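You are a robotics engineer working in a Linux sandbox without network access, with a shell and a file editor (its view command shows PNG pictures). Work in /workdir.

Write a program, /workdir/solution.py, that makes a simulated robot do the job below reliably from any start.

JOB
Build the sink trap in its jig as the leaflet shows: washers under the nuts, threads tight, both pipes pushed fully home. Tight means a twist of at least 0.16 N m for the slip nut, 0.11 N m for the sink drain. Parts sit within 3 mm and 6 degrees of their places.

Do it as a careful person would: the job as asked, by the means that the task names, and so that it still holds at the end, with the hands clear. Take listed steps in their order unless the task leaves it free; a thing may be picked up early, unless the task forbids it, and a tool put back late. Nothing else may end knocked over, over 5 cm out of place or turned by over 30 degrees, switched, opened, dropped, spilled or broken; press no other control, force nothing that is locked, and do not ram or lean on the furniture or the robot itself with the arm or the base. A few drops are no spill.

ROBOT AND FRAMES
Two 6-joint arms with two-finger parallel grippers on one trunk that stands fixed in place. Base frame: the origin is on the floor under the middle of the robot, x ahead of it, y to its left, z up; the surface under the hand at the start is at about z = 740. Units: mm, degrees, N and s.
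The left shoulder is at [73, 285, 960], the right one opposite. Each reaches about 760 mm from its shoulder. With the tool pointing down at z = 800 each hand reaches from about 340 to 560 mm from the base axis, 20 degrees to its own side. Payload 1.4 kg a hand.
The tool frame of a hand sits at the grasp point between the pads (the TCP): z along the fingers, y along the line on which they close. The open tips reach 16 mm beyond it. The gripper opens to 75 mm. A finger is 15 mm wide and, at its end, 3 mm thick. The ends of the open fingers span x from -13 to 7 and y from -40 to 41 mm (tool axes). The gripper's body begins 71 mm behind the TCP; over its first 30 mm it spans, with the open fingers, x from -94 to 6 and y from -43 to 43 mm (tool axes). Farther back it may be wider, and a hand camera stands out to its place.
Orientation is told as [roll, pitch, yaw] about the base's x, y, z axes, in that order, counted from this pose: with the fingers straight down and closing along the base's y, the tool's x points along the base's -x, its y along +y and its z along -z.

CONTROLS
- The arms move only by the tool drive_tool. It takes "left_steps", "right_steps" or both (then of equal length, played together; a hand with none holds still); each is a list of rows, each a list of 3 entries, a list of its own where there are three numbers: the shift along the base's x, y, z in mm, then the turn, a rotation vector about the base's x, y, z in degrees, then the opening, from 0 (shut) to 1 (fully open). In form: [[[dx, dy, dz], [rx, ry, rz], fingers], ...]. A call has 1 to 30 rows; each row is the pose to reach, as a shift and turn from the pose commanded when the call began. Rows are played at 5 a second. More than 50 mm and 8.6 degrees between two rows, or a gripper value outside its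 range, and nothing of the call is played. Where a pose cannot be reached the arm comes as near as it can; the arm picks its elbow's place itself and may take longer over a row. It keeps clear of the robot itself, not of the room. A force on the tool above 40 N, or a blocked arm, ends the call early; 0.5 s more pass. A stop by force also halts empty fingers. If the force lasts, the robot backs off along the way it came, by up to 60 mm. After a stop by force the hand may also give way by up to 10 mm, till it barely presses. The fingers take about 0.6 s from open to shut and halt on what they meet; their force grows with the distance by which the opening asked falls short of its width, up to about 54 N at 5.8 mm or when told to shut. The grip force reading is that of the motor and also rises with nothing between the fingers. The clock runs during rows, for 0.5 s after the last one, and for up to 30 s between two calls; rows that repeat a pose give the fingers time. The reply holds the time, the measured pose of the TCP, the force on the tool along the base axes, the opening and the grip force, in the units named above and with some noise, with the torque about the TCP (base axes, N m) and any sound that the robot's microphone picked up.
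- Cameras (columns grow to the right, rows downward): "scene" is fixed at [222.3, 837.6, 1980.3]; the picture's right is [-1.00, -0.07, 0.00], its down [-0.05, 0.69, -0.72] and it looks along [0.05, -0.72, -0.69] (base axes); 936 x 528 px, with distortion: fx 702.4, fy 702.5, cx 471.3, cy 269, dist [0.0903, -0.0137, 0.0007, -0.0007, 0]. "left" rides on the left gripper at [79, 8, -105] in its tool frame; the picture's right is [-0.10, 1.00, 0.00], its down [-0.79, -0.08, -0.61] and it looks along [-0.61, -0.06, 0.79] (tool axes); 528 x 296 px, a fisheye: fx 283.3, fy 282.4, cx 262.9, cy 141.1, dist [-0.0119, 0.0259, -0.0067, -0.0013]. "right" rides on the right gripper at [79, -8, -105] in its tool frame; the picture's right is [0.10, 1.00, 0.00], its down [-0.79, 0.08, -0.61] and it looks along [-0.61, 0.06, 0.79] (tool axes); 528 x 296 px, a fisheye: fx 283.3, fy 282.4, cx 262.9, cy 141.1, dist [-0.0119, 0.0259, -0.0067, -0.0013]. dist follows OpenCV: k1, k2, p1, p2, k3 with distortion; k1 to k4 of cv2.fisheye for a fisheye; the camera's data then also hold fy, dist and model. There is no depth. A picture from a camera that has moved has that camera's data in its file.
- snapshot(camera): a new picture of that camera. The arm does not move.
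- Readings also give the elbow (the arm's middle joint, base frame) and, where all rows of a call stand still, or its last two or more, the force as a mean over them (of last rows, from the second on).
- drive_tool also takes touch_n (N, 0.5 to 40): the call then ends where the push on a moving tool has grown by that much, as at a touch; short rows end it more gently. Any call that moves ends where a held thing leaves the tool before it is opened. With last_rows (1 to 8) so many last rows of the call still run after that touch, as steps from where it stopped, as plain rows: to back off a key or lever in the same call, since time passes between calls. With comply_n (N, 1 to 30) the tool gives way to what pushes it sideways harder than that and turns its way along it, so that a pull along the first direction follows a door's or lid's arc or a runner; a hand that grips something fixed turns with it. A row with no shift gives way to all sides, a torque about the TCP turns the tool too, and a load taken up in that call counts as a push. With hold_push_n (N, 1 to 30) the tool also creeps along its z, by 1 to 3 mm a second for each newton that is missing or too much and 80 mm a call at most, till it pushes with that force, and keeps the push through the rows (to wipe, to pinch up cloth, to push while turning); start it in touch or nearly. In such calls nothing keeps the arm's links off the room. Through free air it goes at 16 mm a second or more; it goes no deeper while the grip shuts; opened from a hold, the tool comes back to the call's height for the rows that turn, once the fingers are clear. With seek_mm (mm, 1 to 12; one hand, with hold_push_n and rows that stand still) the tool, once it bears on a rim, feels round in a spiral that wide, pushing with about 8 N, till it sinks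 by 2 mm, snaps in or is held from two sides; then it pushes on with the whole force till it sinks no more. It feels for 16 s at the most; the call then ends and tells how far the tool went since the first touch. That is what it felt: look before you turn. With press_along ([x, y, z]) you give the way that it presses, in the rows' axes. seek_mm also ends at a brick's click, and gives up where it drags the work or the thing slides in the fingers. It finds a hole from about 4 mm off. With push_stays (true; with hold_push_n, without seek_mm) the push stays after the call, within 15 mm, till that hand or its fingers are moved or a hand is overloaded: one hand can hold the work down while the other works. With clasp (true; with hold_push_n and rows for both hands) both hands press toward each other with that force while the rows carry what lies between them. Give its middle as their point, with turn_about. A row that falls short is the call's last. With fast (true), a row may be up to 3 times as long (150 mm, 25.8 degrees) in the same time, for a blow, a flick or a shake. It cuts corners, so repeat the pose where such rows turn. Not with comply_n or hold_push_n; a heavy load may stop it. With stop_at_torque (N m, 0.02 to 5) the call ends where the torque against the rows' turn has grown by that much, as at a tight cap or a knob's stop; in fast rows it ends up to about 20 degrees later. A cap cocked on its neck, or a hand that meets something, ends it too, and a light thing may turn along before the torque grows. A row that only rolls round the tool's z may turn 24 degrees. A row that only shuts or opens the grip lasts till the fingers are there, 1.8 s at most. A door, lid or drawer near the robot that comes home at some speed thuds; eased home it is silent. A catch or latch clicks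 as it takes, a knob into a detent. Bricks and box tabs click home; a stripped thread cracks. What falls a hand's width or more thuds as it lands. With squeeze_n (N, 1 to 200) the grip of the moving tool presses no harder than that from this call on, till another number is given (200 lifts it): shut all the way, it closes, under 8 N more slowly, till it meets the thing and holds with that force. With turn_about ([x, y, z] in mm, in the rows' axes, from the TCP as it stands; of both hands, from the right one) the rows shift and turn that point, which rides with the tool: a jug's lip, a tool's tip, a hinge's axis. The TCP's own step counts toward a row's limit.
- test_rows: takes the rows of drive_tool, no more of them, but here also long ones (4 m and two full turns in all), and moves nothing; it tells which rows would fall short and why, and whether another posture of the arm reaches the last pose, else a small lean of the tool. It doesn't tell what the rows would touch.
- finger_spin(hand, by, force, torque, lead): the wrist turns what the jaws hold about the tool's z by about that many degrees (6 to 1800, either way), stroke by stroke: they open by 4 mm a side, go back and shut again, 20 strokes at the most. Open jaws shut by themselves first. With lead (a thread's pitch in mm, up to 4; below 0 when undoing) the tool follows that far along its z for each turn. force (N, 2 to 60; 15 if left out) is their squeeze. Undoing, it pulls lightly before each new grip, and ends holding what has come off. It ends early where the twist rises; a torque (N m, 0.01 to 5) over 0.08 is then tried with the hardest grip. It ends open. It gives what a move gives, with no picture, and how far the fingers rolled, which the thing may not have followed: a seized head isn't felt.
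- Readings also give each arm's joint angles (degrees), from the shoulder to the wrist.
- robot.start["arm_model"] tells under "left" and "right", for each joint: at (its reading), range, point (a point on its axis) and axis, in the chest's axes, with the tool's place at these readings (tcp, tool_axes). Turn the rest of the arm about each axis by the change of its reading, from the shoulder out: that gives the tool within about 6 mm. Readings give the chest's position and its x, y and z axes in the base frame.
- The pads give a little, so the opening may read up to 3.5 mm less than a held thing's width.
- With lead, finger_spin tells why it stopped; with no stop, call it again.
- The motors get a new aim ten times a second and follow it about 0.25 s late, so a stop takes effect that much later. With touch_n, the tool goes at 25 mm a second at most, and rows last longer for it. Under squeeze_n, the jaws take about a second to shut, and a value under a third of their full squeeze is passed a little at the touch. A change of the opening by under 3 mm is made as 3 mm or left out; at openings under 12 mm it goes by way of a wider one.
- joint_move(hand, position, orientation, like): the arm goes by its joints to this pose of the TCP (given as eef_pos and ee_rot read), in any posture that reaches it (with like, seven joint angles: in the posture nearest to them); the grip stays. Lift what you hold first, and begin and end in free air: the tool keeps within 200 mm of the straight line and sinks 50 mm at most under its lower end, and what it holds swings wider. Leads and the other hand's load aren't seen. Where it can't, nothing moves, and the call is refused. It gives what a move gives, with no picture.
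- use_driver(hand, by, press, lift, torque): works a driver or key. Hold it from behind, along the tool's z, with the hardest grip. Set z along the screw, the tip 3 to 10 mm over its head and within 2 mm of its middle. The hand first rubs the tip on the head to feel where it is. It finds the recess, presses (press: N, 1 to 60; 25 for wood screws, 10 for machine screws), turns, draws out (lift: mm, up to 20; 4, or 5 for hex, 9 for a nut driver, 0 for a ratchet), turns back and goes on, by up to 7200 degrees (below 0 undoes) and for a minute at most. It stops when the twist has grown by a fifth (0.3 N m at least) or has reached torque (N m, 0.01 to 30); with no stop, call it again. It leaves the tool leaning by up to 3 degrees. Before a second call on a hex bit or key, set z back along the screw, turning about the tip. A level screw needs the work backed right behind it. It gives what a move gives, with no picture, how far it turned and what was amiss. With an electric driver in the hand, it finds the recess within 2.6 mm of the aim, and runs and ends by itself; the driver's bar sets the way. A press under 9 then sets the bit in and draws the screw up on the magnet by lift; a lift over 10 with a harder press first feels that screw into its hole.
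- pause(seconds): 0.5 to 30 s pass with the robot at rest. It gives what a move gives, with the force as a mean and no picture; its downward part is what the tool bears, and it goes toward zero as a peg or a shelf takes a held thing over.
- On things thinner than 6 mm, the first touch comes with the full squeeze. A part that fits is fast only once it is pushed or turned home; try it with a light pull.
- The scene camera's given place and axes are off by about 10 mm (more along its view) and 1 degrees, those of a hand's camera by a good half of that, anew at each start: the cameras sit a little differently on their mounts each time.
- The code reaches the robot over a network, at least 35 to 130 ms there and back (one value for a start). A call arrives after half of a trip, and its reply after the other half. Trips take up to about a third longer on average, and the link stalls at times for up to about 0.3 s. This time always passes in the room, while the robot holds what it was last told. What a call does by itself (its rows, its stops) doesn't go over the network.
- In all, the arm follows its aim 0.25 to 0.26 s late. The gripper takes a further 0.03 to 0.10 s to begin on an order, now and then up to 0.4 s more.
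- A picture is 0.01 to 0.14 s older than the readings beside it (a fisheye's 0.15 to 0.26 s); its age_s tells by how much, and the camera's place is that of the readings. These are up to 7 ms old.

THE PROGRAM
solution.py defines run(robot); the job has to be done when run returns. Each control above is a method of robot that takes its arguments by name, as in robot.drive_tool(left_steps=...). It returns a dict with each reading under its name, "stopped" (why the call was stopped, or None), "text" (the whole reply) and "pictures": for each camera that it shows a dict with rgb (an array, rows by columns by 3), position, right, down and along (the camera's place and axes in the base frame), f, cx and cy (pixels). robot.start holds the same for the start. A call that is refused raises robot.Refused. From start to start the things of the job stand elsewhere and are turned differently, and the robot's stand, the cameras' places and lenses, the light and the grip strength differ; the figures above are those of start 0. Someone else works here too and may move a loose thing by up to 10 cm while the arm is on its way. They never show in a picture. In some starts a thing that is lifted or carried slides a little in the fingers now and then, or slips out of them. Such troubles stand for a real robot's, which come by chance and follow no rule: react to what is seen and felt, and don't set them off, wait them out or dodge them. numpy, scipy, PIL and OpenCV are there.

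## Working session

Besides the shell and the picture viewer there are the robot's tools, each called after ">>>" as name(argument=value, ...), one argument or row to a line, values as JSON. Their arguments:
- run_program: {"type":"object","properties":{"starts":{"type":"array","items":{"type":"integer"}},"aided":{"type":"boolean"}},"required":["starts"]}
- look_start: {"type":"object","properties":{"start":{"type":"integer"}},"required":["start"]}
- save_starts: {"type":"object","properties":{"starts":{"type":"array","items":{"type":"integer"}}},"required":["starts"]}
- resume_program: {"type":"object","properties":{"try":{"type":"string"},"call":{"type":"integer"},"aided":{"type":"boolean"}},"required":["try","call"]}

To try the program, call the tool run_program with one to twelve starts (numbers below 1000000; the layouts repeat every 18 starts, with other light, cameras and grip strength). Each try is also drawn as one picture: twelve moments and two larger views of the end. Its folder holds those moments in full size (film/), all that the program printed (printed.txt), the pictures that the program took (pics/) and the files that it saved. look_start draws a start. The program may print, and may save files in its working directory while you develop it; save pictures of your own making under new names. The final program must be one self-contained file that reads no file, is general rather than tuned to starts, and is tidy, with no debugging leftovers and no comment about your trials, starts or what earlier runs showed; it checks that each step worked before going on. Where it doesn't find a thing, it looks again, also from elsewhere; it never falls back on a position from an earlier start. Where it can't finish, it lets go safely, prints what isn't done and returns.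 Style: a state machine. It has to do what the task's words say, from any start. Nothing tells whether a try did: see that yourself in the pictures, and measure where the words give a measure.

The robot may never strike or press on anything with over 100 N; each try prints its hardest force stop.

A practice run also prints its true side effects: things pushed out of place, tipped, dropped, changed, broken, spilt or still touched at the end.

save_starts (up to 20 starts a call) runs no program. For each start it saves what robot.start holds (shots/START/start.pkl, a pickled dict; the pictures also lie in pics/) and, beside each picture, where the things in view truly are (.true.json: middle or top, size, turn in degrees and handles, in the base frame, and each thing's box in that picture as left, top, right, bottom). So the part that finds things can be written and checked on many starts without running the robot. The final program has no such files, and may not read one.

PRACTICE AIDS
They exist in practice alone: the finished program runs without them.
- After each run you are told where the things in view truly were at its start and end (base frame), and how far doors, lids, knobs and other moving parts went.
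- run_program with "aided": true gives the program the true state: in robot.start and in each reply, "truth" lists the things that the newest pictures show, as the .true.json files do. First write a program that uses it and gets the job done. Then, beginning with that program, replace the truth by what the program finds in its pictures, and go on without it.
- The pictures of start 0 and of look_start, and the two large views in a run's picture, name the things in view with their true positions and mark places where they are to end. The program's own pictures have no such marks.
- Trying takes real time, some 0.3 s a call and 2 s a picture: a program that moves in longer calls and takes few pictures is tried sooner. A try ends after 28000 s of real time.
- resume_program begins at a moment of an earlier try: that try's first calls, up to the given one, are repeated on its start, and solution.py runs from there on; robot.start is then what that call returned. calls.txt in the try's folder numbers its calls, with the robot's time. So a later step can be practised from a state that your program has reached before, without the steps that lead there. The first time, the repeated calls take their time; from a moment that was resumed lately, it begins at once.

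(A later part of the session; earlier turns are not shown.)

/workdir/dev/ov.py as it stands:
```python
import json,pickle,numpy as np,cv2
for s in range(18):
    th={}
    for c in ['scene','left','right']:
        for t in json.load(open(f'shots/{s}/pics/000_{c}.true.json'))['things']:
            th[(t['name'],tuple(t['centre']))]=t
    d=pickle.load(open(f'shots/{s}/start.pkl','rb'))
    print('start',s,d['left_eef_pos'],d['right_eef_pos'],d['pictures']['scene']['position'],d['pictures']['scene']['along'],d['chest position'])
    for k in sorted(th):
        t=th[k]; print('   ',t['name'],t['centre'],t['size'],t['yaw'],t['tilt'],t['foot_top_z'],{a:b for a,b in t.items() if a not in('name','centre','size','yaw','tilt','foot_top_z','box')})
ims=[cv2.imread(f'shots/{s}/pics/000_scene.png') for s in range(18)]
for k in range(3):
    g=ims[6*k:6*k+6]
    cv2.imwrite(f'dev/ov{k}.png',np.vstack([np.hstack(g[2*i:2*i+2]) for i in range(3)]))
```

View /workdir/dev/ov0.png

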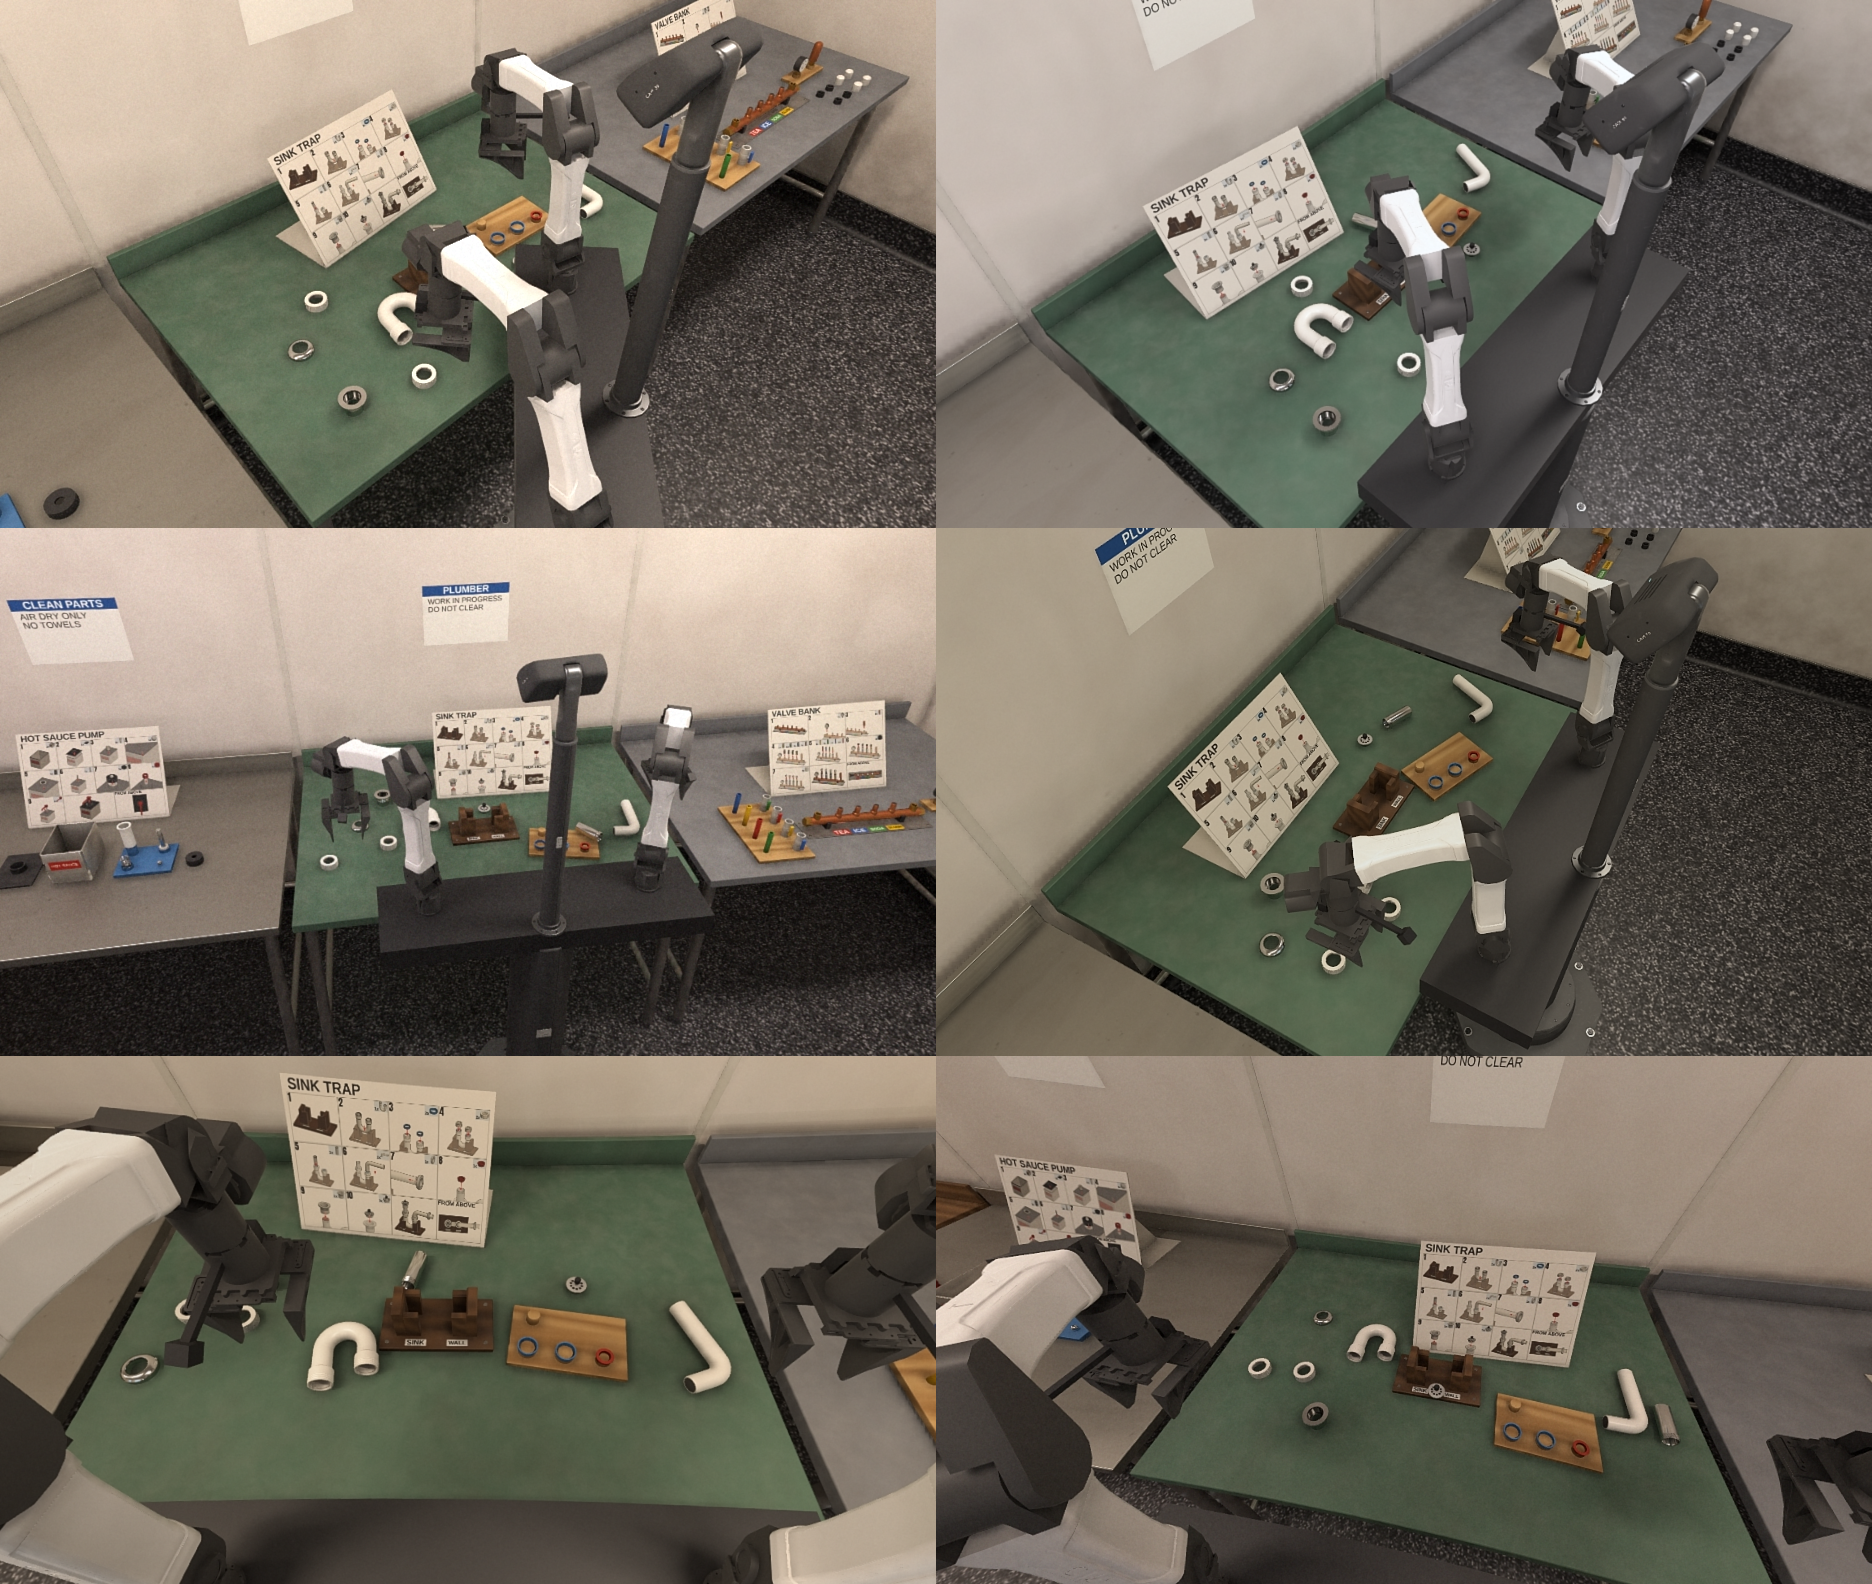

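```bash
cd /workdir; python3 dev/ov.py | tail -n +131 | grep -v -e washer -e gasket | sed 's/\[[0-9]*\.0, [0-9]*\.0, [0-9]*\.0\] \(-\?[0-9]*\.0 [0-9]* \[\)/\1/'
```

```text
start 10 [313.3, 362.1, 989.9] [308.6, -368.7, 1014.0] [  30.   -12.4 1479.2] [ 0.5239 -0.0853 -0.8475] [-0.1, 0.1, 960.0]
    chrome tailpiece [655.0, -520.0, 756.0] 147.0 90 [738.0, 773.0] {}
    drain strainer [396.0, -471.0, 757.0] 126.0 0 [740.0, 774.0] {}
    peg board [521.0, -485.0, 757.0] -88.0 0 [740.0, 774.0] {}
    sink drain [673.0, -35.0, 759.0] -33.0 0 [740.0, 779.0] {}
    slip nut [513.0, 128.0, 750.0] -29.0 0 [740.0, 760.0] {}
    slip nut [588.0, 303.0, 750.0] 65.0 0 [740.0, 760.0] {}
    trap bend [386.0, -90.0, 760.0] -87.0 87 [734.0, 786.0] {}
    wall arm [464.0, -682.0, 756.0] -17.0 90 [740.0, 772.0] {}
    wall flange [413.0, 211.0, 748.0] -86.0 0 [740.0, 756.0] {}
start 11 [291.2, 423.9, 994.0] [329.9, -214.9, 991.8] [-1502.5   534.   2210.8] [ 0.8062 -0.2515 -0.5356] [-0.1, -0.1, 960.0]
    chrome tailpiece [482.0, -127.0, 768.0] -39.0 90 [752.0, 784.0] {}
    drain strainer [448.0, -424.0, 771.0] -55.0 0 [754.0, 788.0] {}
    peg board [404.0, -379.0, 757.0] -91.0 0 [740.0, 774.0] {}
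    sink drain [541.0, 382.0, 759.0] 150.0 0 [740.0, 779.0] {}
    slip nut [347.0, 16.0, 750.0] -165.0 0 [740.0, 760.0] {}
    slip nut [710.0, 82.0, 750.0] 173.0 0 [740.0, 760.0] {}
    trap bend [531.0, 85.0, 760.0] -101.0 87 [734.0, 786.0] {}
    wall arm [504.0, -594.0, 756.0] 13.0 90 [740.0, 772.0] {}
    wall flange [409.0, 251.0, 748.0] -153.0 0 [740.0, 756.0] {}
start 12 [280.8, 438.3, 1018.6] [243.2, -487.3, 988.8] [  22.3  -14.6 1472.6] [ 0.4416 -0.0951 -0.8921] [-0.1, -0.0, 959.9]
    chrome tailpiece [395.0, -293.0, 756.0] 111.0 90 [740.0, 772.0] {}
    drain strainer [630.0, -85.0, 757.0] 71.0 0 [740.0, 774.0] {}
    sink drain [507.0, 378.0, 759.0] -81.0 0 [740.0, 779.0] {}
    slip nut [326.0, -27.0, 750.0] -128.0 0 [740.0, 760.0] {}
    slip nut [654.0, 60.0, 750.0] -70.0 0 [740.0, 760.0] {}
    trap bend [533.0, 163.0, 760.0] -89.0 87 [734.0, 786.0] {}
    wall arm [460.0, -487.0, 756.0] -32.0 90 [740.0, 772.0] {}
    wall flange [265.0, 220.0, 748.0] 40.0 0 [740.0, 756.0] {}
start 13 [310.4, 369.7, 988.6] [177.2, -527.7, 989.9] [  16.4  -19.5 1469. ] [ 0.3863 -0.1209 -0.9144] [-0.1, -0.0, 960.0]
    chrome tailpiece [397.0, -526.0, 756.0] -65.0 90 [733.0, 779.0] {}
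    drain strainer [482.0, -647.0, 757.0] -77.0 0 [740.0, 774.0] {}
    peg board [489.0, -379.0, 757.0] -90.0 0 [740.0, 774.0] {}
    sink drain [640.0, 29.0, 759.0] -119.0 0 [740.0, 779.0] {}
    slip nut [268.0, -72.0, 750.0] 115.0 0 [740.0, 760.0] {}
    slip nut [430.0, 219.0, 750.0] 165.0 0 [740.0, 760.0] {}
    trap bend [512.0, 82.0, 760.0] -93.0 87 [734.0, 786.0] {}
    wall arm [536.0, -561.0, 756.0] 0.0 90 [740.0, 772.0] {}
    wall flange [512.0, 356.0, 748.0] 155.0 0 [740.0, 756.0] {}
start 14 [253.5, 470.8, 991.0] [308.8, -125.8, 991.9] [-937.  1422.9 2326.3] [ 0.5644 -0.5741 -0.5932] [-0.0, -0.2, 959.9]
    chrome tailpiece [377.0, -181.0, 756.0] 47.0 90 [740.0, 772.0] {}
    drain strainer [636.0, -65.0, 757.0] 166.0 0 [740.0, 774.0] {}
    peg board [473.0, -275.0, 757.0] -98.0 0 [740.0, 774.0] {}
    sink drain [518.0, 468.0, 759.0] 119.0 0 [740.0, 779.0] {}
    slip nut [626.0, 36.0, 750.0] -67.0 0 [740.0, 760.0] {}
    slip nut [636.0, 324.0, 750.0] -164.0 0 [740.0, 760.0] {}
    trap bend [524.0, 191.0, 760.0] -77.0 87 [734.0, 786.0] {}
    wall arm [477.0, -491.0, 756.0] 2.0 90 [740.0, 772.0] {}
    wall flange [277.0, 61.0, 748.0] -48.0 0 [740.0, 756.0] {}
start 15 [301.1, 143.0, 993.3] [271.7, -447.9, 991.3] [  26.    -9.1 1475. ] [ 0.4783 -0.0605 -0.8761] [0.0, 0.0, 959.8]
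    chrome tailpiece [431.0, -49.0, 764.0] 177.0 102 [740.0, 789.0] {}
    drain strainer [600.0, -94.0, 757.0] 84.0 0 [740.0, 774.0] {}
    peg board [416.0, -256.0, 757.0] -105.0 0 [740.0, 774.0] {}
    sink drain [312.0, 318.0, 759.0] -100.0 0 [740.0, 779.0] {}
    slip nut [407.0, 310.0, 750.0] 63.0 0 [740.0, 760.0] {}
    slip nut [615.0, -26.0, 750.0] 13.0 0 [740.0, 760.0] {}
    trap bend [545.0, 175.0, 760.0] -67.0 87 [734.0, 786.0] {}
    wall arm [457.0, -468.0, 756.0] 9.0 90 [740.0, 772.0] {}
    wall flange [564.0, 393.0, 748.0] -105.0 0 [740.0, 756.0] {}
start 16 [235.1, 491.9, 989.3] [283.9, -429.0, 988.0] [  17.2    1.5 1467.5] [ 0.3821  0.0086 -0.9241] [0.0, -0.1, 959.9]
    chrome tailpiece [558.0, -118.0, 770.0] -95.0 90 [751.0, 789.0] {}
    drain strainer [604.0, 95.0, 757.0] -142.0 0 [740.0, 774.0] {}
    peg board [545.0, -227.0, 757.0] -81.0 0 [740.0, 774.0] {}
    sink drain [468.0, 384.0, 759.0] -52.0 0 [740.0, 779.0] {}
    slip nut [367.0, 539.0, 750.0] -91.0 0 [740.0, 760.0] {}
    slip nut [559.0, 357.0, 750.0] -14.0 0 [740.0, 760.0] {}
    trap bend [445.0, 215.0, 760.0] -73.0 87 [734.0, 786.0] {}
    wall arm [435.0, -440.0, 756.0] 13.0 90 [740.0, 772.0] {}
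    wall flange [651.0, 384.0, 748.0] -117.0 0 [740.0, 756.0] {}
start 17 [316.6, 347.5, 986.5] [82.4, -562.3, 989.8] [  13.1  -62.6 1489.7] [ 0.4362 -0.4614 -0.7725] [-0.0, 0.0, 959.9]
    chrome tailpiece [394.0, -599.0, 756.0] -37.0 90 [733.0, 778.0] {}
    drain strainer [98.0, -529.0, 757.0] 170.0 0 [740.0, 774.0] {}
    peg board [234.0, -624.0, 757.0] -138.0 0 [740.0, 774.0] {}
    sink drain [474.0, -12.0, 759.0] -29.0 0 [740.0, 779.0] {}
    slip nut [669.0, 9.0, 750.0] 152.0 0 [740.0, 760.0] {}
    slip nut [711.0, -230.0, 750.0] 153.0 0 [740.0, 760.0] {}
    trap bend [573.0, -357.0, 760.0] -98.0 87 [734.0, 786.0] {}
    wall arm [165.0, -841.0, 756.0] -61.0 90 [740.0, 772.0] {}
    wall flange [677.0, -135.0, 748.0] -152.0 0 [740.0, 756.0] {}
```

View /workdir/dev/ov1.png

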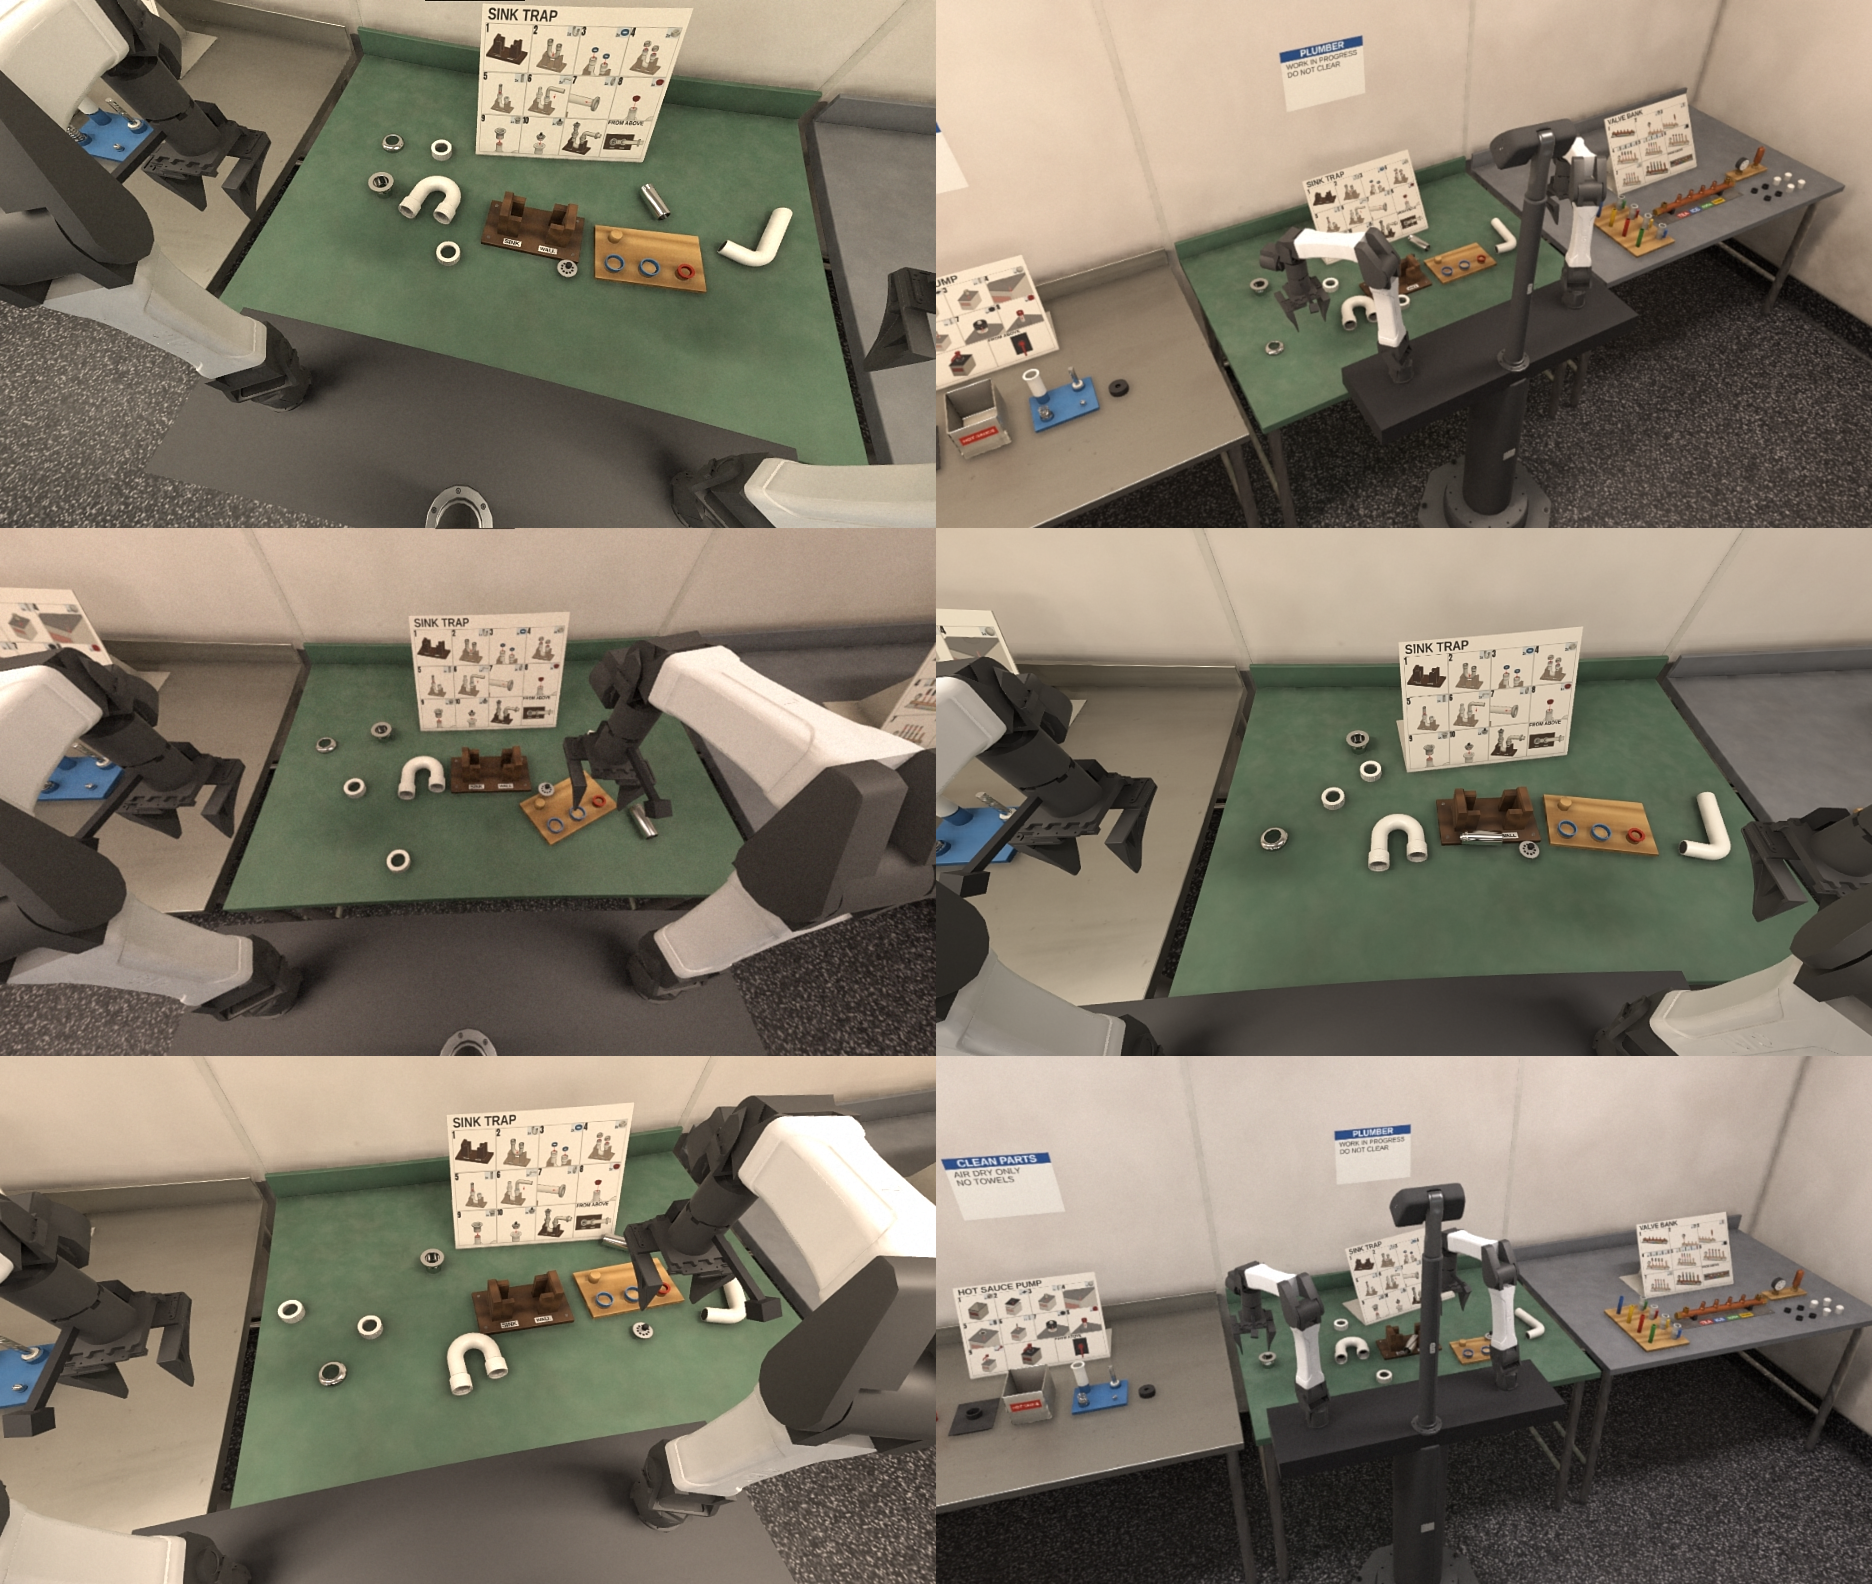

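View /workdir/dev/ov2.png

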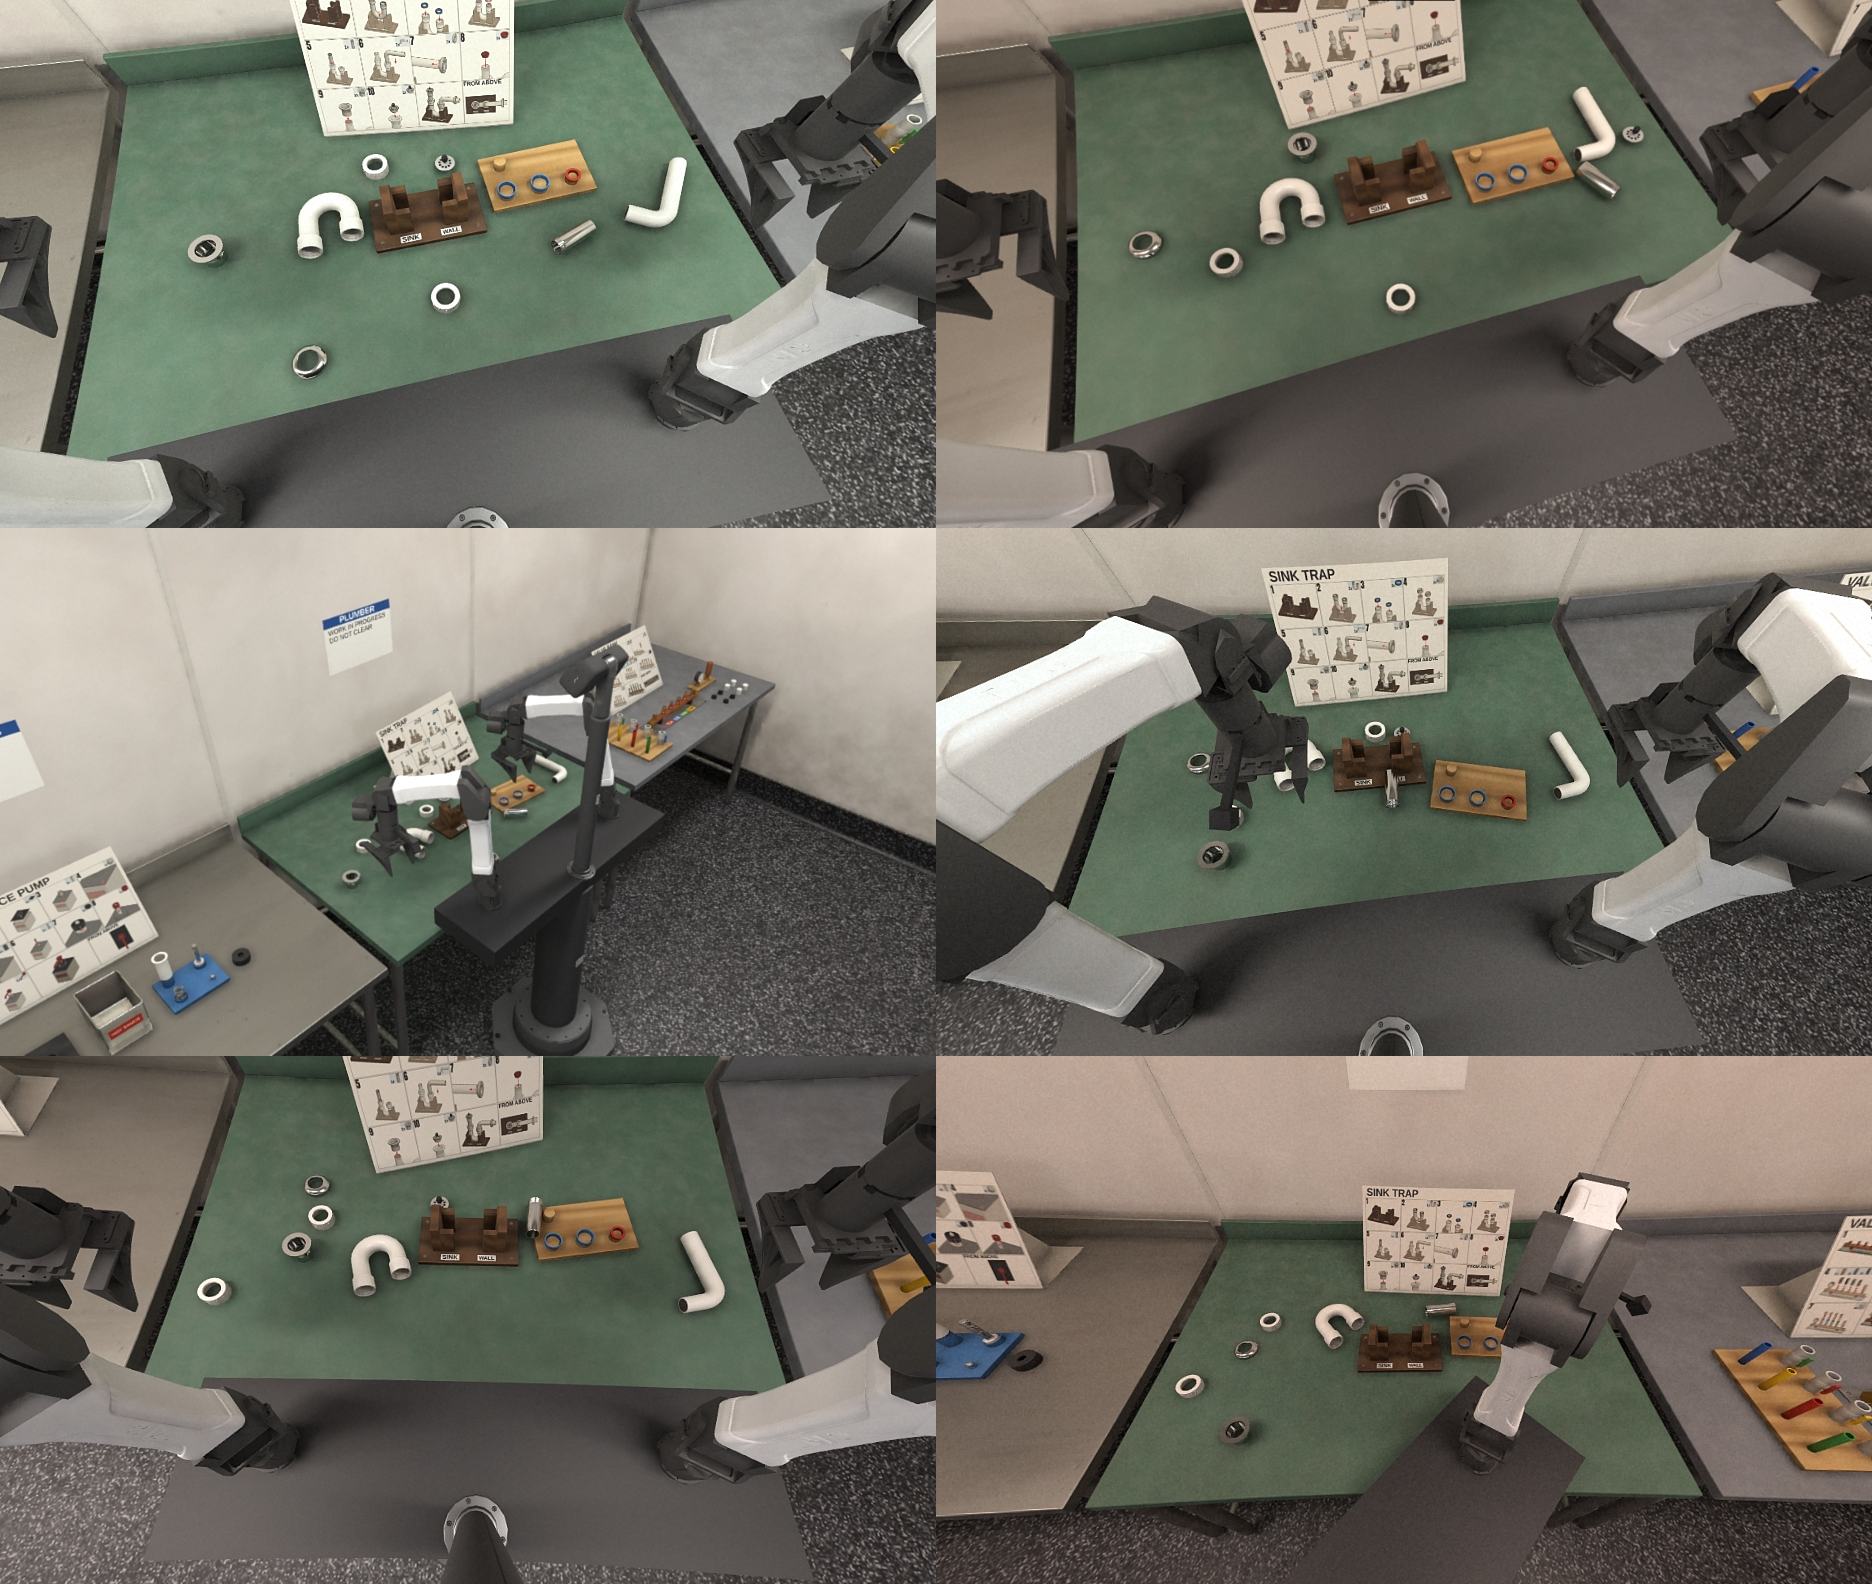

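```bash
cd /workdir; cat > solution.py <<'E'
import numpy as np, os, time, sys
from scipy.spatial.transform import Rotation as Rot
R0=np.diag([-1.,1,-1])
def rpy(a): return Rot.from_euler('xyz',a,degrees=True).as_matrix()@R0
def run(robot):
    print(os.getcwd(), os.listdir('.'), os.path.exists('/workdir/dev/ov.py'), sys.version, os.cpu_count())
    print([m for m in dir(robot) if not m.startswith('_')])
    s=robot.start
    print(s.get('truth'))
    cmd={h:[np.array(s[h+'_eef_pos']),rpy(s[h+'_ee_rot'])] for h in('left','right')}
    def go(h,p,R,g=1):
        p=np.array(p,float);p0,Ra=cmd[h]
        rv=Rot.from_matrix(R@Ra.T).as_rotvec(degrees=True);d=p-p0
        n=int(max(2,np.ceil(np.linalg.norm(d)/30),np.ceil(np.linalg.norm(rv)/7)))
        rows=[[list(d*(i+1)/n),list(rv*(i+1)/n),g] for i in range(n)]
        rows+= [rows[-1]]*2
        t=time.time()
        r=robot.drive_tool(**{h+'_steps':rows})
        cmd[h]=[p,R]
        print(time.time()-t,p,r['text'],r.keys(),r['pictures'].keys() if 'pictures' in r else None)
        return r
    for y in (170,90,10):
      for z in (960,880):
        go('left',[650+(z-880)*.3,y,z],rpy([0,-40,0]))
        t=time.time();r=robot.snapshot(camera='left');print(time.time()-t,r.keys(),r['text'])
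    go('left',[400,100,950],rpy([0,0,0]))
    r=robot.snapshot(camera='left')
    print(robot.test_rows(left_steps=[[[500,0,0],[0,0,0],1]]))
E
```

```text
(no output)
```

>>> run_program(
  starts=[4],
  aided=true,
)

```text
start 4: the program ran to its end; ended at 14 s after 15 calls; force stops 0; side effects: none; picture: runs/003_start4/film.png
truly, at the start (base frame, mm): trap bend middle [439.0, 243.0, 760.0], turned -82.0 degrees; slip washer middle [448.0, -98.0, 767.0], turned -98.0 degrees; slip washer middle [438.0, -167.0, 767.0], turned -98.0 degrees; wall flange middle [410.0, 603.0, 748.0], turned 153.0 degrees; tailpiece gasket middle [428.0, -236.0, 767.0], turned -98.0 degrees; drain strainer middle [606.0, -209.0, 757.0], turned 178.0 degrees; slip nut middle [515.0, 454.0, 750.0], turned -87.0 degrees; slip nut middle [533.0, 554.0, 750.0], turned 168.0 degrees; chrome tailpiece middle [640.0, 131.0, 756.0], turned 165.0 degrees; wall arm middle [462.0, -400.0, 756.0], turned 20.0 degrees; sink drain middle [606.0, 433.0, 759.0], turned -42.0 degrees; peg board middle [472.0, -177.0, 757.0], turned -98.0 degrees
truly, at the end (base frame, mm): trap bend middle [439.0, 243.0, 760.0], turned -82.0 degrees; slip washer middle [448.0, -98.0, 767.0], turned -98.0 degrees; slip washer middle [438.0, -167.0, 767.0], turned -98.0 degrees; wall flange middle [410.0, 603.0, 748.0], turned 153.0 degrees; tailpiece gasket middle [428.0, -236.0, 767.0], turned -98.0 degrees; drain strainer middle [606.0, -209.0, 757.0], turned 178.0 degrees; slip nut middle [515.0, 454.0, 750.0], turned -87.0 degrees; slip nut middle [533.0, 554.0, 750.0], turned 168.0 degrees; chrome tailpiece middle [640.0, 131.0, 756.0], turned 165.0 degrees; wall arm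 middle [462.0, -400.0, 756.0], turned 20.0 degrees; sink drain middle [606.0, 433.0, 759.0], turned -42.0 degrees; peg board middle [472.0, -177.0, 757.0], turned -98.0 degrees
ft_torque', 'left_gripper_width', 'left_grip_force', 'left_joint angles', 'left_elbow', 'right_eef_pos', 'right_ee_rot', 'right_contact_force', 'right_mean force', 'right_torque', 'right_gripper_width', 'right_grip_force', 'right_joint angles', 'right_elbow', "left joints allow a turn about the tool's z of", 'chest position', 'chest axes', 'head pan, tilt', 'truth', 'pictures']) dict_keys([])
{'stopped': None, 'text': 'left hand would fall short: row 1 (row 1: joint 4 at its end (1 is at the shoulder); short by 375.0 mm and 0.0 degrees; no clear posture reaches the last pose from here)', 'left hand would fall short': 'row 1 (row 1: joint 4 at its end (1 is at the shoulder); short by 375.0 mm and 0.0 degrees; no clear posture reaches the last pose from here)', 'truth': [{'name': 'trap bend', 'centre': [439.0, 243.0, 760.0], 'size': [123.0, 43.0, 130.0], 'yaw': -82.0, 'tilt': 87, 'foot_top_z': [734.0, 786.0]}, {'name': 'slip washer', 'centre': [448.0, -98.0, 767.0], 'size': [38.0, 38.0, 10.0], 'yaw': -98.0, 'tilt': 0, 'foot_top_z': [762.0, 772.0]}, {'name': 'slip washer', 'centre': [438.0, -167.0, 767.0], 'size': [38.0, 38.0, 10.0], 'yaw': -98.0, 'tilt': 0, 'foot_top_z': [762.0, 772.0]}, {'name': 'wall flange', 'centre': [410.0, 603.0, 748.0], 'size': [58.0, 58.0, 16.0], 'yaw': 153.0, 'tilt': 0, 'foot_top_z': [740.0, 756.0]}, {'name': 'tailpiece gasket', 'centre': [428.0, -236.0, 767.0], 'size': [32.0, 32.0, 10.0], 'yaw': -98.0, 'tilt': 0, 'foot_top_z': [762.0, 772.0]}, {'name': 'drain strainer', 'centre': [606.0, -209.0, 757.0], 'size': [42.0, 42.0, 34.0], 'yaw': 178.0, 'tilt': 0, 'foot_top_z': [740.0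, 774.0]}, {'name': 'slip nut', 'centre': [515.0, 454.0, 750.0], 'size': [52.0, 52.0, 20.0], 'yaw': -87.0, 'tilt': 0, 'foot_top_z': [740.0, 760.0]}, {'name': 'slip nut', 'centre': [533.0, 554.0, 750.0], 'size': [52.0, 52.0, 20.0], 'yaw': 168.0, 'tilt': 0, 'foot_top_z': [740.0, 760.0]}, {'name': 'chrome tailpiece', 'centre': [640.0, 131.0, 756.0], 'size': [32.0, 32.0, 85.0], 'yaw': 165.0, 'tilt': 90, 'foot_top_z': [740.0, 772.0]}, {'name': 'wall arm', 'centre': [462.0, -400.0, 756.0], 'size': [171.0, 32.0, 91.0], 'yaw': 20.0, 'tilt': 90, 'foot_top_z': [740.0, 772.0]}, {'name': 'sink drain', 'centre': [606.0, 433.0, 759.0], 'size': [58.0, 58.0, 39.0], 'yaw': -42.0, 'tilt': 0, 'foot_top_z': [740.0, 779.0]}, {'name': 'peg board', 'centre': [472.0, -177.0, 757.0], 'size': [220.0, 135.0, 34.0], 'yaw': -98.0, 'tilt': 0, 'foot_top_z': [740.0, 774.0]}], 'pictures': {}}
```

```bash
cd /workdir; ls -R runs/003_start4 | head -70; cat runs/003_start4/calls.txt | cut -c1-200; cut -c1-400 runs/003_start4/printed.txt | grep -v truth | head -64
```

```text
runs/003_start4:
calls.txt
film
film.png
pics
printed.txt
solution.py

runs/003_start4/film:
00_0s.png
01_0s.png
02_6s.png
03_6s.png
04_6s.png
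05_6s.png
06_13s.png
07_13s.png
08_13s.png
09_13s.png
10_14s.png
11_14s.png

runs/003_start4/pics:
000_left.json
000_left.png
000_right.json
000_right.png
000_scene.json
000_scene.png
002_left.json
002_left.png
004_left.json
004_left.png
007_left.json
007_left.png
009_left.json
009_left.png
011_left.json
011_left.png
013_left.json
013_left.png
016_left.json
016_left.png
1 2.9 s drive_tool
2 3.0 s snapshot
3 4.5 s drive_tool
4 4.6 s snapshot
5 5.8 s drive_tool
6 5.9 s snapshot
7 7.5 s drive_tool
8 7.5 s snapshot
9 8.7 s drive_tool
10 8.8 s snapshot
11 10.4 s drive_tool
12 10.5 s snapshot
13 13.5 s drive_tool
14 13.6 s snapshot
15 13.6 s test_rows
/workdir/runs/003_start4 ['.link', 'solution.py', 'printed.txt', 'pics'] True 3.13.15 (main, Aug  5 2026, 12:25:43) [GCC 15.3.0] 2
['Refused', 'start']
[{'name': 'trap bend', 'centre': [439.0, 243.0, 760.0], 'size': [123.0, 43.0, 130.0], 'yaw': -82.0, 'tilt': 87, 'foot_top_z': [734.0, 786.0]}, {'name': 'slip washer', 'centre': [448.0, -98.0, 767.0], 'size': [38.0, 38.0, 10.0], 'yaw': -98.0, 'tilt': 0, 'foot_top_z': [762.0, 772.0]}, {'name': 'slip washer', 'centre': [438.0, -167.0, 767.0], 'size': [38.0, 38.0, 10.0], 'yaw': -98.0, 'tilt': 0, 'foot
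1.7778747081756592 [674. 170. 960.] time: 2.9
left_eef_pos: [628.7, 183.7, 962.0]
left_ee_rot: [-0.2, -34.2, -0.2]
left_contact_force: [-1.5, 0.6, 0.1]
left_torque: [-0.01, 0.07, -0.05]
left_gripper_width: 75.0
left_grip_force: 0.0
left_joint angles: [12.7, 61.6, 0.0, 18.8, 66.1, 96.7, 10.3]
left_elbow: [306.0, 244.9, 1086.1]
left hand out of reach, approached as far as the arm can: row 11 (row 11: the arm can't take that pose from this posture; short by 11.0 mm and 1.0 degrees)
right_eef_pos: [295.6, -405.3, 989.4]
right_ee_rot: [0.1, 0.9, -0.6]
right_contact_force: [-0.1, 0.2, -0.6]
right_torque: [-0.03, 0.03, 0.03]
right_gripper_width: 75.0
right_grip_force: 0.0
right_joint angles: [-20.6, 6.7, 0.0, 95.6, 78.7, 90.2, -20.0]
right_elbow: [107.0, -318.0, 1222.2]
left joints allow a turn about the tool's z of: [130.0, -110.0]
chest position: [0.1, 0.0, 960.0]
chest axes: [[1.0, 0.0, 0.0], [0.0, 1.0, 0.0], [0.0, 0.0, 1.0]]
head pan, tilt: [1.3, 56.8] dict_keys(['stopped', 'text', 'time', 'left_eef_pos', 'left_ee_rot', 'left_contact_force', 'left_torque', 'left_gripper_width', 'left_grip_force', 'left_joint angles', 'left_elbow', 'left hand out of reach, approached as far as the arm can', 'right_eef_pos', 'right_ee_rot', 'right_contact_force', 'right_torque', 'right_gripper_width', 'right_grip_force', 'right_joint an
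0.9979085922241211 [650. 170. 880.] time: 4.5
left_eef_pos: [608.0, 183.4, 887.8]
left_ee_rot: [-0.5, -36.0, -0.2]
left_contact_force: [-6.2, 2.3, -0.6]
left_mean force: [0.87, -0.25, -0.71]
left_torque: [-0.02, -0.02, -0.04]
left_gripper_width: 75.0
left_grip_force: 0.1
left_joint angles: [13.3, 45.1, 0.0, 67.3, 32.2, 97.2, 10.7]
left_elbow: [261.0, 252.1, 1146.0]
right_eef_pos: [295.6, -405.3, 989.4]
right_ee_rot: [0.1, 0.9, -0.6]
right_contact_force: [-0.9, 0.2, -1.1]
right_mean force: [-0.21, 0.29, 0.12]
right_torque: [-0.02, -0.03, 0.02]
right_gripper_width: 75.0
right_grip_force: 0.1
right_joint angles: [-20.6, 6.7, 0.0, 95.6, 78.7, 90.2, -20.0]
right_elbow: [107.0, -318.0, 1222.2]
left joints allow a turn about the tool's z of: [130.0, -110.0]
chest position: [0.1, 0.0, 960.0]
chest axes: [[1.0, 0.0, 0.0], [0.0, 1.0, 0.0], [0.0, 0.0, 1.0]]
head pan, tilt: [1.3, 56.8] dict_keys(['stopped', 'text', 'time', 'left_eef_pos', 'left_ee_rot', 'left_contact_force', 'left_mean force', 'left_torque', 'left_gripper_width', 'left_grip_force', 'left_joint angles', 'left_elbow', 'right_eef_pos', 'right_ee_rot', 'right_contact_force', 'right_mean force', 'right_torque', 'right_gripper_width', 'right_grip_force', 'right_joint angles', 'right_elbow',
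0.7358598709106445 [674.  90. 960.] time: 5.8
left_eef_pos: [637.5, 118.3, 955.0]
left_ee_rot: [-2.1, -39.1, 0.1]
left_contact_force: [-2.4, 1.4, -0.2]
left_torque: [0.01, -0.07, -0.03]
left_gripper_width: 75.0
left_grip_force: 0.0
left_joint angles: [19.1, 62.9, 0.0, 20.0, 59.0, 100.0, 15.0]
left_elbow: [301.0, 215.9, 1080.0]
left hand out of reach, approached as far as the arm can: row 3 (row 3: the arm can't take that pose from this posture; short by 4.0 mm and 0.0 degrees)
right_eef_pos: [295.6, -405.3, 989.4]
right_ee_rot: [0.1, 0.9, -0.6]
right_contact_force: [0.1, 0.1, -0.8]
right_torque: [0.0, 0.02, 0.01]
right_gripper_width: 75.0
right_grip_force: 0.1
```

```bash
cd /workdir; python3 -c "
import cv2,numpy as np
ims=[cv2.rotate(cv2.imread(f'runs/003_start4/pics/{n:03d}_left.png'),cv2.ROTATE_180) for n in (2,4,7,9,11,13)]
cv2.imwrite('dev/v.png',np.vstack([np.hstack(ims[2*i:2*i+2]) for i in range(3)]))
"; cat runs/003_start4/pics/002_left.json
```

```text
{"position": [505.5, 192.6, 1001.8], "right": [0.0861, 0.995, 0.0504], "down": [0.3113, -0.0749, 0.9473], "along": [0.9465, -0.0659, -0.3161], "f": 283.3, "cx": 262.9, "cy": 141.1, "fy": 282.4, "dist": [-0.0119, 0.0259, -0.0067, -0.0013], "model": "fisheye", "age_s": 0.227}
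```

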